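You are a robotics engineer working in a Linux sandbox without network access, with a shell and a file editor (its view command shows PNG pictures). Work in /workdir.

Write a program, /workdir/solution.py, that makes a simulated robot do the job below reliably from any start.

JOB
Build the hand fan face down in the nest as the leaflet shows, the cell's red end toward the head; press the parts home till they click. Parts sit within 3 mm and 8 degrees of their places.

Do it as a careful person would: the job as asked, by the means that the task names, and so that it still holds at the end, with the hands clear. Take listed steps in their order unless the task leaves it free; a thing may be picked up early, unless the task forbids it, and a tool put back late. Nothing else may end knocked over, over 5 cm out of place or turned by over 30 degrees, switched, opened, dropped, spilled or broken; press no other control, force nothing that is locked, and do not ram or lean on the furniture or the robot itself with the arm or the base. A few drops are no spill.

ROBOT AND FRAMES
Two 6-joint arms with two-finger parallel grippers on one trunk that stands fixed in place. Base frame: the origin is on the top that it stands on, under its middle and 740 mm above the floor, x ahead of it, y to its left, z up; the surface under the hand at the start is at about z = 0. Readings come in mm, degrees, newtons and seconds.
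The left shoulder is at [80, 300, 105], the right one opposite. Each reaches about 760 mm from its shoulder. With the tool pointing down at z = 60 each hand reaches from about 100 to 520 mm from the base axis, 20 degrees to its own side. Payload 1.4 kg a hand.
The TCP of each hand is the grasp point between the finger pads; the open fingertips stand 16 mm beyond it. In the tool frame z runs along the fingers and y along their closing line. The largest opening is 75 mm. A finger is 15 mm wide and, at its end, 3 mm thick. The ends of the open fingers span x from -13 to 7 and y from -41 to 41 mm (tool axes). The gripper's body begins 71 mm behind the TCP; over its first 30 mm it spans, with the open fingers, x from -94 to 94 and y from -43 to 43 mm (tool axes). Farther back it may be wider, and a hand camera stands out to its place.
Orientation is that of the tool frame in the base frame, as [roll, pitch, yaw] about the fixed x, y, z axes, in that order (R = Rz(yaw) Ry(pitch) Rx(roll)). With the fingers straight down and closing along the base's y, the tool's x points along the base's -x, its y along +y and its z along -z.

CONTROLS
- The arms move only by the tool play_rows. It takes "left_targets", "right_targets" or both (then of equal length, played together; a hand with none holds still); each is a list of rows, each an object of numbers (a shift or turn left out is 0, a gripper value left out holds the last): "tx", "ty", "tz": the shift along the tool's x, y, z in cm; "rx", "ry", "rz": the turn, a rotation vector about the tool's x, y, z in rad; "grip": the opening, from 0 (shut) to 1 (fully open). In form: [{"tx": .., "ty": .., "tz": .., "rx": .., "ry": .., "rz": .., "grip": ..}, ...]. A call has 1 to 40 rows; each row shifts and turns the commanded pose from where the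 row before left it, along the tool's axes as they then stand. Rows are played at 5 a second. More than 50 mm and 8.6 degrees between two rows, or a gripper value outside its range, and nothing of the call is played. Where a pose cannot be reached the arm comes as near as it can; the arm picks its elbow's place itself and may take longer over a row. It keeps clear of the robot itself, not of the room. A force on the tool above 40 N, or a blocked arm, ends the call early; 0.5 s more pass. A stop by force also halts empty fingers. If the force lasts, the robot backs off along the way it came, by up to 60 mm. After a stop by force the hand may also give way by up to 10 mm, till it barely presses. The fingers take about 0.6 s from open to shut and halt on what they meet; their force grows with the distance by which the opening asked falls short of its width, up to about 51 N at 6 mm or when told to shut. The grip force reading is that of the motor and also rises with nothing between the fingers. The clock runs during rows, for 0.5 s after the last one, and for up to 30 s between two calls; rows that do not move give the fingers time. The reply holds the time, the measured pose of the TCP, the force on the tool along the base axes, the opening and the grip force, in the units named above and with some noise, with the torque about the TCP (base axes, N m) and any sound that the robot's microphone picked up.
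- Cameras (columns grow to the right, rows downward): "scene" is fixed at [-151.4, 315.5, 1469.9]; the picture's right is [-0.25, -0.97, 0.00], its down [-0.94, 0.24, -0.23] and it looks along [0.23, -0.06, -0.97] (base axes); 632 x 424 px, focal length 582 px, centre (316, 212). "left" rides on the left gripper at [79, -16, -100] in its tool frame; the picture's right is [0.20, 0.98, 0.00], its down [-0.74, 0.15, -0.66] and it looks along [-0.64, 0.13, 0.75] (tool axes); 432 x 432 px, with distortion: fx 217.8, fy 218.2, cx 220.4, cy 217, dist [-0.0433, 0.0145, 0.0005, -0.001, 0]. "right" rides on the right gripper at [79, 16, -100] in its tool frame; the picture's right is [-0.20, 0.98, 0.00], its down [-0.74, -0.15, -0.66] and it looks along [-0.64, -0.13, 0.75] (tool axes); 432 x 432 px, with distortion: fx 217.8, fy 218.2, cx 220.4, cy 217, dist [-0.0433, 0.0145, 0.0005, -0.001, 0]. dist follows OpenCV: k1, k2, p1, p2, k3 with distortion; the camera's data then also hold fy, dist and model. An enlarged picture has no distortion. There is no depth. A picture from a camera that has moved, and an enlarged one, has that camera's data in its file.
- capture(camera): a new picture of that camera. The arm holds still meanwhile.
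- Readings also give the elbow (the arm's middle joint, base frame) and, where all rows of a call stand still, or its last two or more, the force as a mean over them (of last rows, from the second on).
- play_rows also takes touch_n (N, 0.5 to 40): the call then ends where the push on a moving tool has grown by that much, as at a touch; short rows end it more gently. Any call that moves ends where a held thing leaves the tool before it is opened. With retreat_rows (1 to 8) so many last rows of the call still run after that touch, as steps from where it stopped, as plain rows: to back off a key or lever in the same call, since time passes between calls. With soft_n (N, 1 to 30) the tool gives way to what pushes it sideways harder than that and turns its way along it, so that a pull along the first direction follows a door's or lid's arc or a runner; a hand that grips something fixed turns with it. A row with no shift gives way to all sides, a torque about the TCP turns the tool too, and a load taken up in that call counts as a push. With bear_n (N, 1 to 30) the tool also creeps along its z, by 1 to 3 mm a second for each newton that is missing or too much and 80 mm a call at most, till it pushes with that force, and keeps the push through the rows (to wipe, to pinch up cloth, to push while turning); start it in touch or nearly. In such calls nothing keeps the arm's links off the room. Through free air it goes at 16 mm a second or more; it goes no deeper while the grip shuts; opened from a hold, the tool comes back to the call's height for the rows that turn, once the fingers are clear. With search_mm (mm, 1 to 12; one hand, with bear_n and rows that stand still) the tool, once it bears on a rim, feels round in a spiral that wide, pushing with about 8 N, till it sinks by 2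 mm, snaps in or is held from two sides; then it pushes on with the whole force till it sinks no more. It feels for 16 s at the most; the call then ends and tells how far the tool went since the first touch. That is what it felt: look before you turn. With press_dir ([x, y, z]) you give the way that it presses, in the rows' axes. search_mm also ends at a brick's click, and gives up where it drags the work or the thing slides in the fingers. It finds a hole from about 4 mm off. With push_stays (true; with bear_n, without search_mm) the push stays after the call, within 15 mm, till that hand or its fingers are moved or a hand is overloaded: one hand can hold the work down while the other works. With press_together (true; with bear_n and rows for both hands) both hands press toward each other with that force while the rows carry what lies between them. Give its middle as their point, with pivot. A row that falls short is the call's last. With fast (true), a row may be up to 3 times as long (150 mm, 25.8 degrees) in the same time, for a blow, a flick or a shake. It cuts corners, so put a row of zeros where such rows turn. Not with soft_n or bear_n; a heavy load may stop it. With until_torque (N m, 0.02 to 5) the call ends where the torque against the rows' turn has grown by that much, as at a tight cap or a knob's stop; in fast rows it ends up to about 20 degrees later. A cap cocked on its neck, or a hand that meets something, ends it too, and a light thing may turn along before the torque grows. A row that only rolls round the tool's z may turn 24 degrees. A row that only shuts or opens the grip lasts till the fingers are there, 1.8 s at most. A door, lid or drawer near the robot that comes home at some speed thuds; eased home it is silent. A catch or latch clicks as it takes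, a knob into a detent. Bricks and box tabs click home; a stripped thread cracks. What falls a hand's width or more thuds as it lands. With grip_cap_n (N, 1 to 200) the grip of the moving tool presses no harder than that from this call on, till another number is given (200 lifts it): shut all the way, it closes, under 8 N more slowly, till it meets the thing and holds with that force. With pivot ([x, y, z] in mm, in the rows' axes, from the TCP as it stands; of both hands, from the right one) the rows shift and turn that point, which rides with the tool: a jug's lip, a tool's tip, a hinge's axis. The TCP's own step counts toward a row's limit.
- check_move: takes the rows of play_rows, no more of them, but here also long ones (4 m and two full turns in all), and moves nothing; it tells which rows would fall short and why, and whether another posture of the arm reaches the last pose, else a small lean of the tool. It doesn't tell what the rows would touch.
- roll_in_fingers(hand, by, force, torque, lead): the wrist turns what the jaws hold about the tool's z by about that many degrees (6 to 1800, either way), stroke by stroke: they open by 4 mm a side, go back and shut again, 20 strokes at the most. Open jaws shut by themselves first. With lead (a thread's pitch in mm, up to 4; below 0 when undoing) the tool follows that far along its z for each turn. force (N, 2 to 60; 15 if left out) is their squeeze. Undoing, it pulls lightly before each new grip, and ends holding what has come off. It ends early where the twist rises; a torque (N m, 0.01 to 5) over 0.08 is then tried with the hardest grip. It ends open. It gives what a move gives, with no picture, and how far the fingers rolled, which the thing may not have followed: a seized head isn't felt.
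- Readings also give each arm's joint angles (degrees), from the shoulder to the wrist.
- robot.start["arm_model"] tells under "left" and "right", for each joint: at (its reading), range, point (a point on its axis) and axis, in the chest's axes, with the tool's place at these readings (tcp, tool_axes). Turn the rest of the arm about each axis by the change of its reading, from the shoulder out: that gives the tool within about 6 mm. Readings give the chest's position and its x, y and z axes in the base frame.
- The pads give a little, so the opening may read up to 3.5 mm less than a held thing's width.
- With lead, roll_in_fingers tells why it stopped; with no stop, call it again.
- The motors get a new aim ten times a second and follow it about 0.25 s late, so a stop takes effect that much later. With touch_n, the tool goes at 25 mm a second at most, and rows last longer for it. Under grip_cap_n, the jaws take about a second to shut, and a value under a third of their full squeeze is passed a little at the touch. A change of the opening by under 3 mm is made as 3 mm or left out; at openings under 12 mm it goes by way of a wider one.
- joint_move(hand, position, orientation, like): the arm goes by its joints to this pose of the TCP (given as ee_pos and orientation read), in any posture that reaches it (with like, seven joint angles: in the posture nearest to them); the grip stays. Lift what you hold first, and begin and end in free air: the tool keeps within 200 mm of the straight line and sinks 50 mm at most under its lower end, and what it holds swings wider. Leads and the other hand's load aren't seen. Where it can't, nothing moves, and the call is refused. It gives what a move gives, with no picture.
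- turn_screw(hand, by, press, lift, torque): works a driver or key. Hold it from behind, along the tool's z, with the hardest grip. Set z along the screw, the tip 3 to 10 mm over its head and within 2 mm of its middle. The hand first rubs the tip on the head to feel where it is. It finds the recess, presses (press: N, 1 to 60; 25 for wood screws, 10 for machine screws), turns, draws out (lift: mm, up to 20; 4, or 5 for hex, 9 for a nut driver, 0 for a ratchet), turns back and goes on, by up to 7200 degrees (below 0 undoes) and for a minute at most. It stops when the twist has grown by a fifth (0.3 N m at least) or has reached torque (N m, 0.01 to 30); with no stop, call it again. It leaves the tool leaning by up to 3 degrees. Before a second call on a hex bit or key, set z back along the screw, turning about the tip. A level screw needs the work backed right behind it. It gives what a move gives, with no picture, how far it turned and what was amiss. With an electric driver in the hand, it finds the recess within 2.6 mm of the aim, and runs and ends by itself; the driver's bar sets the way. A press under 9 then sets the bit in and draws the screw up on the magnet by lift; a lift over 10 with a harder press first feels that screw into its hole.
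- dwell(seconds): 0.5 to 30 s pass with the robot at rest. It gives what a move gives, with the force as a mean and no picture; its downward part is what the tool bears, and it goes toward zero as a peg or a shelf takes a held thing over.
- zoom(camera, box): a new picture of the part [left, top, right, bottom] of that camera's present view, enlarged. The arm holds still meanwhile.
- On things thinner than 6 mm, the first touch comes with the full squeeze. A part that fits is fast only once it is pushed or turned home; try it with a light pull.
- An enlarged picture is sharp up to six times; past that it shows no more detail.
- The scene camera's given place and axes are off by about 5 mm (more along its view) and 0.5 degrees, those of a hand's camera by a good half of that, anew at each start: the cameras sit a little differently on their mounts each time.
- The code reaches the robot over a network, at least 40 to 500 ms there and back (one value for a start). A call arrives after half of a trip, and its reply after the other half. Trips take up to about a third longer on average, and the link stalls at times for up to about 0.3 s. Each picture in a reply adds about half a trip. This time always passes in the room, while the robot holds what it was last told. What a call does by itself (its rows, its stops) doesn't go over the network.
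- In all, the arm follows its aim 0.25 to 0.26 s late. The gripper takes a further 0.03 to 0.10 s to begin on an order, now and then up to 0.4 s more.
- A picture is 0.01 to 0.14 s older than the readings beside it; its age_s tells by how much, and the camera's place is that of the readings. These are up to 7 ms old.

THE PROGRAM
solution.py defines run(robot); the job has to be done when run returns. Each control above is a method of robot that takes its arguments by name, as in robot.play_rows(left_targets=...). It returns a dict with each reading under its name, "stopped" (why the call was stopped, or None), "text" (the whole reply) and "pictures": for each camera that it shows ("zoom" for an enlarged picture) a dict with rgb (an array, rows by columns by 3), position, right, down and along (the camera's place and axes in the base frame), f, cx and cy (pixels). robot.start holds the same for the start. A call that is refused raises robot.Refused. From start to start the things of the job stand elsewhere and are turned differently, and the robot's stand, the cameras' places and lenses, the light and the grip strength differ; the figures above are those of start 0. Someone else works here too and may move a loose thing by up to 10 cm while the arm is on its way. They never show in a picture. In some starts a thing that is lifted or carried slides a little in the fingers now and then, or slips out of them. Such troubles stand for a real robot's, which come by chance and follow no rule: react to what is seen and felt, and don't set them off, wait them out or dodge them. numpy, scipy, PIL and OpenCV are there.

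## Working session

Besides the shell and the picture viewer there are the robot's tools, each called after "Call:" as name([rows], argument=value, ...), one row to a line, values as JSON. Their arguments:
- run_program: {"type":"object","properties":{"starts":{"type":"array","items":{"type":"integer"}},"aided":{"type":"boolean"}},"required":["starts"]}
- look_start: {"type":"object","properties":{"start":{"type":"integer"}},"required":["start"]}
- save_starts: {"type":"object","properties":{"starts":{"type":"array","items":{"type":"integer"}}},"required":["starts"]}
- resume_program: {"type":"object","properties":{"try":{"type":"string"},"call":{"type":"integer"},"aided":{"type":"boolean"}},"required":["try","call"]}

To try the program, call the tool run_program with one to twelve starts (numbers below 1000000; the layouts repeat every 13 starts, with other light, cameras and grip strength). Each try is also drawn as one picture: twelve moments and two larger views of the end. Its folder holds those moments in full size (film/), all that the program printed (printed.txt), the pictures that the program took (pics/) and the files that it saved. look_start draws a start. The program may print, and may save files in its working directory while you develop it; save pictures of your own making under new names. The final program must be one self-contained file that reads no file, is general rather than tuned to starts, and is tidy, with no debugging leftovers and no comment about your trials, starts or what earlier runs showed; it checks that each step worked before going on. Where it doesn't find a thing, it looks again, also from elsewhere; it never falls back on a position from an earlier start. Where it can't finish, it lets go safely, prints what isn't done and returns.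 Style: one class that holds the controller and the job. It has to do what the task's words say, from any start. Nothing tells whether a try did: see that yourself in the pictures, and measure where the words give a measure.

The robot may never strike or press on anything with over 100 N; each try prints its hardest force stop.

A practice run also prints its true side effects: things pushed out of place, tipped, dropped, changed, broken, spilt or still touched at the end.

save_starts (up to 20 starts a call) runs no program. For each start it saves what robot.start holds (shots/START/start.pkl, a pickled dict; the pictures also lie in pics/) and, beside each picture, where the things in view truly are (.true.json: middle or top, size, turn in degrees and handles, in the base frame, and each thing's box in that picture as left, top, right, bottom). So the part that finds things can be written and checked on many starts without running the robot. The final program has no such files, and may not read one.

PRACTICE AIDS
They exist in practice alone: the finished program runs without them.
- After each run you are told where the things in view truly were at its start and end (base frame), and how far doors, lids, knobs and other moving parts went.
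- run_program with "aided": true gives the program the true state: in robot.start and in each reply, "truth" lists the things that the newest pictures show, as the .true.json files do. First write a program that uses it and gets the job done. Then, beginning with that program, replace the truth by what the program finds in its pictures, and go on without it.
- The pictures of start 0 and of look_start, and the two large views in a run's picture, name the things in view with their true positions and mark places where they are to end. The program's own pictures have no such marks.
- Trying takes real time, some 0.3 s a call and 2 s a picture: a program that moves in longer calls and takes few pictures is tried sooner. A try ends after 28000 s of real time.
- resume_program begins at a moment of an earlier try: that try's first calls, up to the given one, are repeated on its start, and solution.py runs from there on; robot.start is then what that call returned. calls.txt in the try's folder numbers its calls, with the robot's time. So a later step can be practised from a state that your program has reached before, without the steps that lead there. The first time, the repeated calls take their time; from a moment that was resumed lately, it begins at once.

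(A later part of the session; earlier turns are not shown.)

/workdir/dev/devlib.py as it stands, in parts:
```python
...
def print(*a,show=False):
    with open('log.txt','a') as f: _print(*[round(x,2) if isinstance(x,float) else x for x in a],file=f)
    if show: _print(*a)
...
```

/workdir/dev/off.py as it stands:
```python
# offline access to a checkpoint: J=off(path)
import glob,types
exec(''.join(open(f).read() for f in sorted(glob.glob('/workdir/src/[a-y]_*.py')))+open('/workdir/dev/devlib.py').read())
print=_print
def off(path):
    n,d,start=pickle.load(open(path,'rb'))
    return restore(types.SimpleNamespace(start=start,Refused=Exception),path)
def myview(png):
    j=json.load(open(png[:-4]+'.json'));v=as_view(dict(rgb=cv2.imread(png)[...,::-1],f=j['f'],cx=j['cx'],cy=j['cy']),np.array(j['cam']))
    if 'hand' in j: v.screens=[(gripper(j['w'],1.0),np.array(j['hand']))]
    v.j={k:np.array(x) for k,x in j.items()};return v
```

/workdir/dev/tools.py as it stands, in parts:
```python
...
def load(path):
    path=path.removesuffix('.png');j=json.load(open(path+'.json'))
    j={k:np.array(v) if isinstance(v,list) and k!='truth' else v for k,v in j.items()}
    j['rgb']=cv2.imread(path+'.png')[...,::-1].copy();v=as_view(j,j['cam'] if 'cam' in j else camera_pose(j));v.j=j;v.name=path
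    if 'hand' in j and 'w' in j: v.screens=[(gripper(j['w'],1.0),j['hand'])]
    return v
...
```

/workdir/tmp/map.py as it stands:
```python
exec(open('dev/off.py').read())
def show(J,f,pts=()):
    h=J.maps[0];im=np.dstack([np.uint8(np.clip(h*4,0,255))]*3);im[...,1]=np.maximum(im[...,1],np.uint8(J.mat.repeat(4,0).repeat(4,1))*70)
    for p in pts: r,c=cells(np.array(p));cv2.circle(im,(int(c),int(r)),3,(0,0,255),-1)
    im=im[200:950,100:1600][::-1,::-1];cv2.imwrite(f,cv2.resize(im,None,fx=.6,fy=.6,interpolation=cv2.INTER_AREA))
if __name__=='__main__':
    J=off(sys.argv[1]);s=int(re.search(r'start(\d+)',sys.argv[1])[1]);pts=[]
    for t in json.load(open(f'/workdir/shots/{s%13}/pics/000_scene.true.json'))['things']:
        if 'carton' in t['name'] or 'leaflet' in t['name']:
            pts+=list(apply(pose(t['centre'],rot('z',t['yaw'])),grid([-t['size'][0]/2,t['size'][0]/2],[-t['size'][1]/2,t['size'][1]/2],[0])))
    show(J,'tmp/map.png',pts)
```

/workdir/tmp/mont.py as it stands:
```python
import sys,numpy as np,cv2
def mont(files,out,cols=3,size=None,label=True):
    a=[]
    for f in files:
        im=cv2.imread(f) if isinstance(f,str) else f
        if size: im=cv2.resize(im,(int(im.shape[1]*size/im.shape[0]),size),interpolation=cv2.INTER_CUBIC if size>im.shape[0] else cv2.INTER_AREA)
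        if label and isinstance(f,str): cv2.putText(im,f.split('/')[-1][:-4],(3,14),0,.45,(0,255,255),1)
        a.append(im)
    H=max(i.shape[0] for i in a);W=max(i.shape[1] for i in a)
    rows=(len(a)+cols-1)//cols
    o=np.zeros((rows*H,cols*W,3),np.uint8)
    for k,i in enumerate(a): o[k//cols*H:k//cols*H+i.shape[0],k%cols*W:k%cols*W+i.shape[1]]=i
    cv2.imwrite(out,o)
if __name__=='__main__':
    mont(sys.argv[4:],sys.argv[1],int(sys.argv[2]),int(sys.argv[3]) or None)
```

```bash
cd /workdir; cat tmp/stalls.py | head -30; python3 tmp/stalls.py 'runs/036_*' | cut -c1-200 | head -90
```

```text
import re,glob,sys,collections
R=collections.defaultdict(list)
num=lambda s:[float(x) for x in re.findall(r'-?\d+\.\d*',s)]
for d in sorted(sum((glob.glob(a) for a in sys.argv[1:]),[])):
    L=[l.rstrip() for l in open(d+'/log.txt') if 'settle' not in l]
    bad=False
    for i,l in enumerate(L):
        if l.startswith('plan'): part=re.split(' left| right',l[5:])[0];bad=False
        if 'SLID' in l: bad=True
        if l.startswith('  start'): st=num(l)
        if l.startswith('  lowered') and not bad:
            g=num(l);R[part].append('%s:(%.1f %.1f|%.1f %.1f %.1f|%.1f %.1f %.1f)'%(d[-2:],*st[:2],*st[3:6],*g[:3]))
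for p,v in R.items(): print(p,' '.join(v))
front housing 13:(-1.2 1.4|-0.4 0.2 6.8|0.2 -0.4 0.2) 14:(-0.7 0.8|-0.1 -0.1 6.5|0.4 0.4 -0.5) 15:(1.0 0.5|0.4 -0.3 6.4|-0.8 0.3 0.4) 16:(-0.6 0.9|-0.5 0.6 8.3|0.2 -0.5 0.1) 17:(0.2 0.5|-0.5 -0.3 5.9|
cooler tile 13:(0.7 -0.0|-0.3 0.3 5.3|-0.0 0.4 5.0) 14:(0.5 0.6|-0.2 -0.3 4.9|-0.2 -0.3 4.9) 15:(0.8 -0.1|0.6 -0.3 6.3|0.8 0.3 6.0) 15:(0.6 0.5|0.4 0.4 5.9|0.3 -0.2 5.8) 15:(0.2 -0.0|-0.2 -0.0 6.5|-0.
heat sink 13:(0.4 -0.3|0.2 -0.1 1.2|-0.1 -0.8 0.7) 14:(0.7 0.9|0.1 -0.0 0.8|0.1 0.5 0.6) 15:(0.3 0.5|-0.4 0.3 2.2|0.3 0.7 0.8) 16:(0.8 0.3|-0.1 0.4 0.9|0.2 0.3 0.8) 17:(0.2 -0.4|-0.4 0.6 1.8|0.8 0.5 0
motor 13:(0.4 -0.6|-1.2 -0.6 4.7|1.1 0.3 0.9) 15:(0.5 0.2|-0.0 -0.3 4.7|0.2 0.1 0.9) 16:(1.0 -0.0|0.1 0.2 4.9|0.0 0.2 0.6) 17:(0.4 0.2|0.5 -0.3 7.5|-0.4 0.7 4.1) 17:(0.7 -0.1|-0.4 -0.0 4.8|1.6 -0.3 -0
rotor 15:(-0.9 0.5|-1.6 0.3 6.0|0.9 0.4 1.2) 16:(0.3 0.7|-0.3 -0.0 4.6|0.5 0.1 0.4) 17:(1.4 0.9|1.0 0.2 4.9|1.4 0.2 4.8) 17:(0.5 0.5|-0.1 -0.1 8.1|0.5 0.0 4.9) 17:(-0.0 0.5|-0.1 -0.3 6.0|-0.1 0.1 5.6)
frame 15:(0.3 1.2|-0.3 -0.2 1.8|0.1 -1.0 -0.2) 16:(-1.7 0.5|0.0 -0.6 0.2|-0.4 -1.2 -0.2) 17:(0.4 0.6|-0.5 -0.3 2.1|-0.3 -0.7 -0.6) 18:(0.4 0.9|-0.1 0.1 2.5|-0.7 0.0 -0.3) 19:(0.2 1.0|-0.1 -0.0 0.3|-0.
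driver board 15:(-0.7 1.0|-0.6 0.8 6.4|-0.1 -1.1 1.2) 16:(-0.9 0.6|0.8 -0.7 3.8|-1.1 1.4 2.0) 16:(-0.4 1.0|0.6 -0.1 3.9|0.1 -0.2 2.6) 17:(-0.3 0.8|-0.3 0.0 6.4|-0.5 0.8 1.1) 18:(0.3 0.5|-0.3 0.2 5.1|-
cell 15:(0.6 0.6|-0.4 -0.5 11.2|-0.2 0.8 5.3) 16:(-0.6 0.6|0.7 -1.1 10.5|0.6 -1.1 10.2) 16:(-0.4 0.8|1.1 -0.6 9.9|0.6 -0.7 10.3) 16:(-0.5 0.5|0.4 -1.2 9.8|-0.0 -0.8 10.1) 16:(-0.6 0.8|1.0 -0.8 9.9|0.5
wire loop 15:(0.5 1.0|-0.4 -0.3 2.8|0.1 -0.4 2.1) 16:(-1.3 0.5|0.2 -0.7 2.2|0.0 -0.2 1.0) 17:(0.0 0.6|-0.1 0.1 2.8|0.4 0.5 1.9)
cell clamp 16:(-0.7 0.4|0.3 -1.1 1.7|0.4 -0.2 -0.1) 17:(0.2 0.4|0.3 0.0 2.3|-0.4 1.9 -1.6) 19:(0.2 0.8|-0.5 -0.6 1.1|-0.7 0.6 -0.1) 20:(0.4 0.8|-0.2 -0.3 1.3|-0.0 1.7 -0.9)
back shell 16:(-0.7 0.9|0.3 0.4 -0.2|-0.0 -0.6 -1.1) 17:(0.3 0.5|0.2 -0.6 3.4|-0.1 -0.6 0.0) 20:(0.4 0.8|-0.4 -0.1 0.8|-0.4 -1.2 -0.9)
grille 16:(0.4 0.3|-0.4 0.4 3.8|0.8 -0.5 -1.1) 17:(0.1 0.3|0.5 0.0 5.1|-0.1 0.1 -1.0) 20:(0.3 0.1|-0.8 -0.5 5.6|0.4 0.1 -1.1)
trim ring 16:(0.4 -0.1|-0.8 0.3 1.3|-0.1 -0.4 1.1) 17:(-0.7 0.2|-0.8 0.4 3.6|-1.0 0.7 2.3) 17:(0.0 0.2|0.6 -0.5 2.0|2.1 0.1 1.2)
```

```bash
cd /workdir; python3 tmp/stalls.py 'runs/036_*' | grep -E '^(driver board|cell |rotor|motor|cooler)' | fold -w 220; python3 tmp/placed.py 'runs/036_*' | grep -E -A3 '^(driver|cell|wire)' | cut -c1-700 | head -30
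```

```text
cooler tile 13:(0.7 -0.0|-0.3 0.3 5.3|-0.0 0.4 5.0) 14:(0.5 0.6|-0.2 -0.3 4.9|-0.2 -0.3 4.9) 15:(0.8 -0.1|0.6 -0.3 6.3|0.8 0.3 6.0) 15:(0.6 0.5|0.4 0.4 5.9|0.3 -0.2 5.8) 15:(0.2 -0.0|-0.2 -0.0 6.5|-0.5 -0.8 5.8) 15:(0.7 
-0.6|0.4 -0.5 6.5|0.8 0.4 6.1) 15:(0.6 -0.3|0.3 0.2 6.7|0.7 0.2 6.4) 15:(0.3 -0.3|0.8 -0.2 5.7|0.8 -0.9 5.7) 16:(0.5 0.5|0.2 0.8 5.3|0.6 0.6 5.6) 16:(0.5 0.7|-0.2 0.6 5.0|0.3 0.2 5.2) 17:(0.9 -0.7|0.4 -0.6 4.8|0.4 -0.6 4
.8) 18:(0.7 -0.2|0.6 -0.0 6.9|0.1 -0.3 4.3) 19:(0.7 -0.3|0.9 0.1 5.0|1.7 0.0 5.1) 20:(0.6 -0.5|0.4 0.4 5.7|0.5 -0.7 4.9) 22:(0.3 -0.1|-0.4 0.2 4.6|-0.4 0.2 4.6) 24:(-0.1 -0.9|0.5 -0.6 6.3|0.7 -0.3 4.9)
motor 13:(0.4 -0.6|-1.2 -0.6 4.7|1.1 0.3 0.9) 15:(0.5 0.2|-0.0 -0.3 4.7|0.2 0.1 0.9) 16:(1.0 -0.0|0.1 0.2 4.9|0.0 0.2 0.6) 17:(0.4 0.2|0.5 -0.3 7.5|-0.4 0.7 4.1) 17:(0.7 -0.1|-0.4 -0.0 4.8|1.6 -0.3 -0.0) 17:(0.4 -0.1|0.2
 0.1 10.1|0.1 -0.0 9.9) 18:(0.5 -0.1|-0.7 0.4 4.4|-0.3 0.4 0.8) 19:(0.5 0.7|0.1 0.5 5.0|0.0 0.2 0.7) 20:(0.9 -0.2|0.6 -0.4 3.5|-0.2 0.2 -0.1) 22:(0.5 -0.2|-0.5 -0.9 4.3|0.5 -0.1 1.0) 23:(0.4 -1.1|0.4 -0.6 6.2|-0.3 -0.7 0
.7)
rotor 15:(-0.9 0.5|-1.6 0.3 6.0|0.9 0.4 1.2) 16:(0.3 0.7|-0.3 -0.0 4.6|0.5 0.1 0.4) 17:(1.4 0.9|1.0 0.2 4.9|1.4 0.2 4.8) 17:(0.5 0.5|-0.1 -0.1 8.1|0.5 0.0 4.9) 17:(-0.0 0.5|-0.1 -0.3 6.0|-0.1 0.1 5.6) 17:(-0.5 0.9|-0.4 -
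0.7 4.4|-0.4 -0.0 0.6) 18:(0.6 0.1|-0.0 -0.1 6.5|-0.8 0.4 0.9) 19:(0.5 0.1|0.1 0.3 7.5|0.3 0.3 0.7) 20:(0.6 0.3|0.3 0.4 6.6|-0.7 0.1 0.6)
driver board 15:(-0.7 1.0|-0.6 0.8 6.4|-0.1 -1.1 1.2) 16:(-0.9 0.6|0.8 -0.7 3.8|-1.1 1.4 2.0) 16:(-0.4 1.0|0.6 -0.1 3.9|0.1 -0.2 2.6) 17:(-0.3 0.8|-0.3 0.0 6.4|-0.5 0.8 1.1) 18:(0.3 0.5|-0.3 0.2 5.1|-0.1 -0.1 2.3) 19:(0.
7 0.8|-0.9 -0.2 3.5|-0.4 -0.1 1.0) 20:(0.4 1.0|-0.5 0.1 5.3|1.4 -0.0 1.7) 20:(0.5 0.2|-0.0 -0.8 3.4|-0.4 -0.5 1.1)
cell 15:(0.6 0.6|-0.4 -0.5 11.2|-0.2 0.8 5.3) 16:(-0.6 0.6|0.7 -1.1 10.5|0.6 -1.1 10.2) 16:(-0.4 0.8|1.1 -0.6 9.9|0.6 -0.7 10.3) 16:(-0.5 0.5|0.4 -1.2 9.8|-0.0 -0.8 10.1) 16:(-0.6 0.8|1.0 -0.8 9.9|0.5 -0.3 4.6) 17:(0.3 1
.2|-0.9 0.2 10.1|-0.7 0.1 4.5) 20:(1.4 0.6|0.8 -0.8 11.1|1.1 -0.9 10.5) 20:(0.2 0.2|-0.6 -1.0 10.6|-0.5 -0.4 11.1) 20:(0.5 -0.3|-0.2 -1.2 10.5|-1.1 -0.4 10.5) 20:(0.8 0.5|-0.2 -0.6 11.0|-0.7 -0.3 4.9)
cell clamp 16:(-0.7 0.4|0.3 -1.1 1.7|0.4 -0.2 -0.1) 17:(0.2 0.4|0.3 0.0 2.3|-0.4 1.9 -1.6) 19:(0.2 0.8|-0.5 -0.6 1.1|-0.7 0.6 -0.1) 20:(0.4 0.8|-0.2 -0.3 1.3|-0.0 1.7 -0.9)
driver board 15:(-0.2 -0.1 -0.6 t1|0.55 0.55) 16:(-0.1 1.7 2.1 t4|0.48 0.62!) 16:(0.5 0.9 3.7 t3|0.55 0.61) 16:(0.5 0.9 3.6 t4|0.58 0.63) 16:(0.5 0.8 3.6 t3|0.58 0.63) 16:(-0.4 -0.4 -0.2 t1|0.57 0.60) 17:(-0.2 -1.6 2.5 t1|0.56 0.62!) 18:(0.0 0.1 2.9 t1|0.15 0.18) 19:(0.2 -0.1 -0.4 t2|0.58 0.61) 20:(1.3 0.9 2.4 t4|0.38 0.55!) 20:(1.3 0.7 2.7 t4|0.38 0.54!) 20:(1.3 0.7 2.5 t4|0.50 0.56!) 20:(1.3 0.5 2.5 t4|0.38 0.56!) 20:(0.2 -0.2 -0.0 t1|0.57 0.60)
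cell 15:(0.1 0.1 5.1 t2|0.68 0.72) 16:(-0.1 0.1 5.5 t1|0.70 0.75) 17:(0.1 0.1 4.7 t1|0.70 0.75) 19:(-0.2 0.5 5.2 t2|0.72 0.74) 20:(-0.1 0.1 5.3 t1|0.67 0.70)
cell clamp 15:(0.3 0.0 1.4 t1|0.59 0.58) 16:(-0.7 -0.3 -0.5 t5|0.70 0.70) 16:(-0.7 -0.2 -0.4 t5|0.70 0.70) 17:(0.3 0.2 1.4 t0|0.55 0.62) 19:(0.1 -0.1 1.5 t1|0.57 0.59) 20:(0.2 -0.0 1.5 t1|0.55 0.55)
wire loop 15:(0.2 -0.0 -3.3 t0|0.05 0.28) 15:(0.1 -1.6 3.4 t5|0.31 0.43!) 15:(1.1 -4.1 3.1 t5|0.13 0.50!) 15:(1.9 2.5 7.2 t3|0.10 0.42!) 16:(-0.6 0.2 1.9 t4|0.38 0.37) 16:(-0.6 0.2 1.4 t4|0.33 0.29) 17:(0.4 0.1 1.6 t1|0.42 0.36) 17:(0.2 0.1 1.3 t2|0.36 0.31) 19:(0.2 -0.1 -1.9 t1|0.05 0.24) 20:(-0.2 -0.1 -0.3 t2|0.39 0.37) 20:(-0.1 0.0 1.0 t2|0.34 0.36)
back shell 16:(-0.0 -0.1 1.1 t1|0.58 0.59) 17:(-0.1 -0.3 1.4 t1|0.56 0.61) 17:(-0.3 -0.2 0.2 t0|0.54 0.55) 17:(-0.1 -0.5 2.2 t2|0.59 0.60) 20:(-0.0 -0.2 1.1 t1|0.53 0.53)
grille 16:(0.1 -0.3 -0.2 t0|0.64 0.55) 17:(-0.4 0.0 -1.0 t0|0.56 0.48) 20:(0.0 -0.2 -0.7 t0|0.58 0.45)
trim ring 16:(-0.1 0.2 1.7 t1|0.65 0.67) 17:(-4.3 1.0 2.5 t5|0.25 0.65!) 17:(-0.3 -0.1 1.5 t0|0.58 0.62) 20:(0.1 0.2 2.2 t0|0.59 0.59)
```

```bash
cd /workdir; python3 - <<'E'
import json,numpy as np
for s in range(13):
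    j=json.load(open(f'shots/{s}/pics/000_scene.true.json'))
    t={x['name']:x for x in j['things']}
    m=t.get('small motor')
    print(s, m and (np.round(m['centre']).tolist(), m['yaw']), len(t))
E
cat tmp/why.py; ls runs/036_start24/*.pk runs/036_start14/*.pk | head -20; grep -E 'found motor' runs/036_start{24,14}/log.txt
```

```text
0 ([113.0, 460.0, 8.0], 155.0) 16
1 ([401.0, -26.0, 8.0], 152.0) 16
2 ([343.0, 288.0, 8.0], 60.0) 16
3 ([30.0, 94.0, 8.0], 12.0) 16
4 ([183.0, 139.0, 8.0], -59.0) 16
5 ([396.0, 190.0, 8.0], 122.0) 16
6 None 16
7 ([84.0, 151.0, 8.0], 99.0) 16
8 ([368.0, 389.0, 8.0], -45.0) 16
9 ([219.0, 499.0, 8.0], 65.0) 16
10 None 16
11 ([120.0, 234.0, 8.0], -175.0) 16
12 ([89.0, 179.0, 8.0], 52.0) 16
exec(open('/workdir/dev/off.py').read())
def why(J,arm,T,opening):
    q=joint_angles(arm.build,T);over=J.eased(arm,raised(T,45))
    return 'j%5.1f/%5.1f self%5.1f/%5.1f body6 %6.1f tips1 %6.1f'%(room_in_joints(q),room_in_joints(over),room_from_self(arm,q,T,opening),room_from_self(arm,over,raised(T,45),opening),J.body_room(arm,q,T,opening,6),J.finger_room(T,opening,1))+' q%s'%np.round(q)
J=off(sys.argv[1]);p=J.things[sys.argv[2]];T=J.places[p.name];J.remap(without=(p.name,))
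print(p.name,T[:3,3],heading(T),T[:3,2],[a.base for a in J.arms])
G=J.side_grasps(p,[31,0,-30]) if T[2,2]<.9 else [leaning(g,l) for g in p.grasps+p.handles if not g.lean for l in (0,28)]
for arm in J.arms:
    for g in G: print(arm.side,g.lean,why(J,arm,T@g.pose,g.opening))
runs/036_start14/cp_0051_ready.pk
runs/036_start14/cp_0110_surveyed.pk
runs/036_start14/cp_0124_over_front_housing.pk
runs/036_start14/cp_0141_built_front_housing.pk
runs/036_start14/cp_0155_over_cooler_tile.pk
runs/036_start14/cp_0168_built_cooler_tile.pk
runs/036_start14/cp_0179_over_heat_sink.pk
runs/036_start14/cp_0208_built_heat_sink.pk
runs/036_start14/cp_0211_trouble.pk
runs/036_start14/cp_0227_trouble.pk
runs/036_start24/cp_0051_ready.pk
runs/036_start24/cp_0105_surveyed.pk
runs/036_start24/cp_0120_over_front_housing.pk
runs/036_start24/cp_0134_built_front_housing.pk
runs/036_start24/cp_0145_over_cooler_tile.pk
runs/036_start24/cp_0165_built_cooler_tile.pk
runs/036_start24/cp_0180_over_heat_sink.pk
runs/036_start24/cp_0201_built_heat_sink.pk
runs/036_start24/cp_0201_trouble.pk
runs/036_start24/log.txt:found motor [119.81 224.78   7.6 ] -175 2.0
runs/036_start14/log.txt:found motor [392.1 -34.2   7.6] 153 1.84
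runs/036_start14/log.txt:found motor [454.42 -87.12   7.6 ] -167 1.98
```

```bash
cd /workdir; python3 tmp/why.py runs/036_start14/cp_0227_trouble.pk motor; python3 tmp/map.py runs/036_start14/cp_0227_trouble.pk; ls runs/036_start14/my | tail -12; ls runs/036_start14/
```

```text
motor [454.42 -87.12   7.6 ] -166.51537852209066 [-0.23  0.97  0.  ] [array([  60., -300.]), array([ 60., 300.])]
right 31 j -1.3/  3.4 self155.7/128.3 body6 -324.4 tips1  -10.7 q[ 35.  55.  49.  89.  27. 115.]
right 0 j 18.0/ 10.6 self222.9/198.8 body6  -82.2 tips1  -51.4 q[ 24.  42.  71.  68.  -1. 100.]
right 30 j 28.9/ 21.1 self234.0/217.3 body6 -165.4 tips1 -125.5 q[ 13.  43.  80.  58. -31.  89.]
right 31 j-13.1/  0.0 self120.6/126.2 body6 -347.1 tips1  -11.3 q[ 43.  74.  22. 101.  25. -57.]
right 0 j 15.6/  5.1 self199.3/176.9 body6  -37.1 tips1  -15.0 q[ 34.  48.  61.  72.  -1. -70.]
right 30 j 27.4/ 17.8 self235.5/216.4 body6 -124.6 tips1  -42.2 q[ 22.  40.  75.  61. -30. -80.]
left 31 j 37.0/ 26.8 self223.8/195.4 body6 -324.4 tips1  -10.7 q[-41.  50.  59.  46.  19.  32.]
left 0 j  0.0/  0.0 self154.1/155.7 body6  -82.2 tips1  -51.4 q[-46.  71.  22.  88.   1.  30.]
left 30 j-20.3/  0.0 self200.8/206.2 body6 -156.3 tips1 -125.5 q[-50.  78.  22. 108. -12.  24.]
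left 31 j-25.1/-25.0 self290.7/276.7 body6 -347.1 tips1  -11.3 q[ -35.   39.   90.   27.   21. -143.]
left 0 j-26.6/-26.5 self153.4/152.4 body6  -37.1 tips1  -15.0 q[ -41.   69.   22.   90.    1. -145.]
left 30 j-34.8/-34.7 self180.9/180.7 body6 -124.6 tips1  -42.2 q[ -47.   73.   22.  112.  -14. -153.]
0214_wide.json
0214_wide.png
0217_wide.json
0217_wide.png
0220_wide.json
0220_wide.png
0223_wide.json
0223_wide.png
0226_wide.json
0226_wide.png
0227_blob.json
0227_blob.png
calls.txt
cp_0051_ready.pk
cp_0110_surveyed.pk
cp_0124_over_front_housing.pk
cp_0141_built_front_housing.pk
cp_0155_over_cooler_tile.pk
cp_0168_built_cooler_tile.pk
cp_0179_over_heat_sink.pk
cp_0208_built_heat_sink.pk
cp_0211_trouble.pk
cp_0227_trouble.pk
film
film.png
log.txt
my
ov
pics
printed.txt
solution.py
```

View /workdir/tmp/map.png

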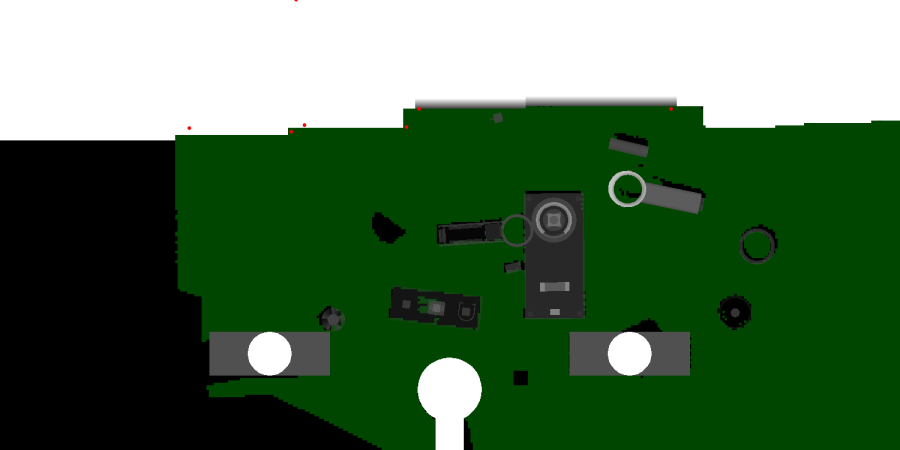

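```bash
cd /workdir; ls runs/036_start21/pics; cat runs/036_start21/log.txt; python3 - <<'E'
import json,glob,numpy as np
for d in sorted(glob.glob('runs/036_*'))+sorted(glob.glob('shots/*')):
    f=sorted(glob.glob(d+'/pics/*scene.json'))
    if f: j=json.load(open(f[0]));print(d,np.round(j['position']),np.round(j['along'],2),round(j['f']))
E
```

```text
000_left.json
000_left.png
000_right.json
000_right.png
000_scene.json
000_scene.png
006_zoom.json
006_zoom.png
007_zoom.json
007_zoom.png
009_zoom.json
009_zoom.png
010_zoom.json
010_zoom.png
nest guess [ 112.45 -380.76   -0.9 ] 11.42 0.17
nest guess [ 100.04 -390.15   -2.82] 30.12 0.18
nest guess [ 324.53 -484.91   -0.45] -90.2 0.21
Stopped: the nest is not to be seen.
Not built in: front housing, cooler tile, heat sink, motor, rotor, frame, driver board, cell, cell clamp, wire loop, back shell, grille, trim ring.
runs/036_start13 [-172. -552.  719.] [ 0.47  0.66 -0.58] 582
runs/036_start14 [  -5.   49. 1120.] [ 0.22 -0.11 -0.97] 582
runs/036_start15 [-172. -601.  690.] [ 0.48  0.7  -0.53] 582
runs/036_start16 [ -17.   64. 1071.] [ 0.21 -0.13 -0.97] 566
runs/036_start17 [ -44.  -52. 1041.] [ 0.26  0.2  -0.95] 512
runs/036_start18 [ -10.  -86. 1153.] [ 0.28  0.19 -0.94] 504
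runs/036_start19 [ -38. -100. 1072.] [ 0.16  0.23 -0.96] 470
runs/036_start20 [   1. -398.  894.] [ 0.25  0.53 -0.81] 566
runs/036_start21 [-266.  511.  882.] [ 0.51 -0.37 -0.77] 582
runs/036_start22 [-225. -568.  720.] [ 0.47  0.66 -0.59] 582
runs/036_start23 [-184. -503.  780.] [ 0.4   0.62 -0.67] 557
runs/036_start24 [ -36. -474.  841.] [ 0.27  0.6  -0.75] 570
shots/0 [-151.  316. 1470.] [ 0.23 -0.06 -0.97] 582
shots/1 [ -92.   62. 1102.] [ 0.25 -0.18 -0.95] 582
shots/10 [ -32. -146. 1075.] [ 0.2   0.36 -0.91] 455
shots/11 [-220. -461.  744.] [ 0.46  0.61 -0.65] 582
shots/12 [ -32. -458.  807.] [ 0.34  0.63 -0.7 ] 505
shots/2 [-318. -358.  854.] [ 0.44  0.56 -0.7 ] 582
shots/3 [-226.  372.  833.] [ 0.41 -0.49 -0.77] 570
shots/4 [ -47. -146. 1019.] [ 0.24  0.3  -0.92] 522
shots/5 [ -40. -111. 1142.] [ 0.31  0.21 -0.93] 502
shots/6 [-257. 1080.  925.] [ 0.32 -0.7  -0.64] 582
shots/7 [-360. -614. 1016.] [ 0.51  0.53 -0.68] 582
shots/8 [ -45. -166. 1040.] [ 0.28  0.37 -0.89] 526
shots/9 [-135.  -36. 1078.] [ 0.35  0.19 -0.92] 582
```

```bash
cd /workdir; python3 tmp/mont.py tmp/m.png 3 420 runs/036_start21/pics/000_scene.png runs/036_start21/pics/006_zoom.png runs/036_start21/pics/000_left.png; python3 -c "
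import json,glob,numpy as np
for s in range(13):
    j=json.load(open(f'/workdir/shots/{s}/pics/000_scene.true.json'))
    print(s,[(t['name'],np.round(t['centre']).tolist(),t.get('yaw')) for t in j['things'] if 'nest' in t['name']])"
```

```text
0 []
1 []
2 []
3 []
4 []
5 []
6 []
7 []
8 []
9 []
10 []
11 []
12 []
```

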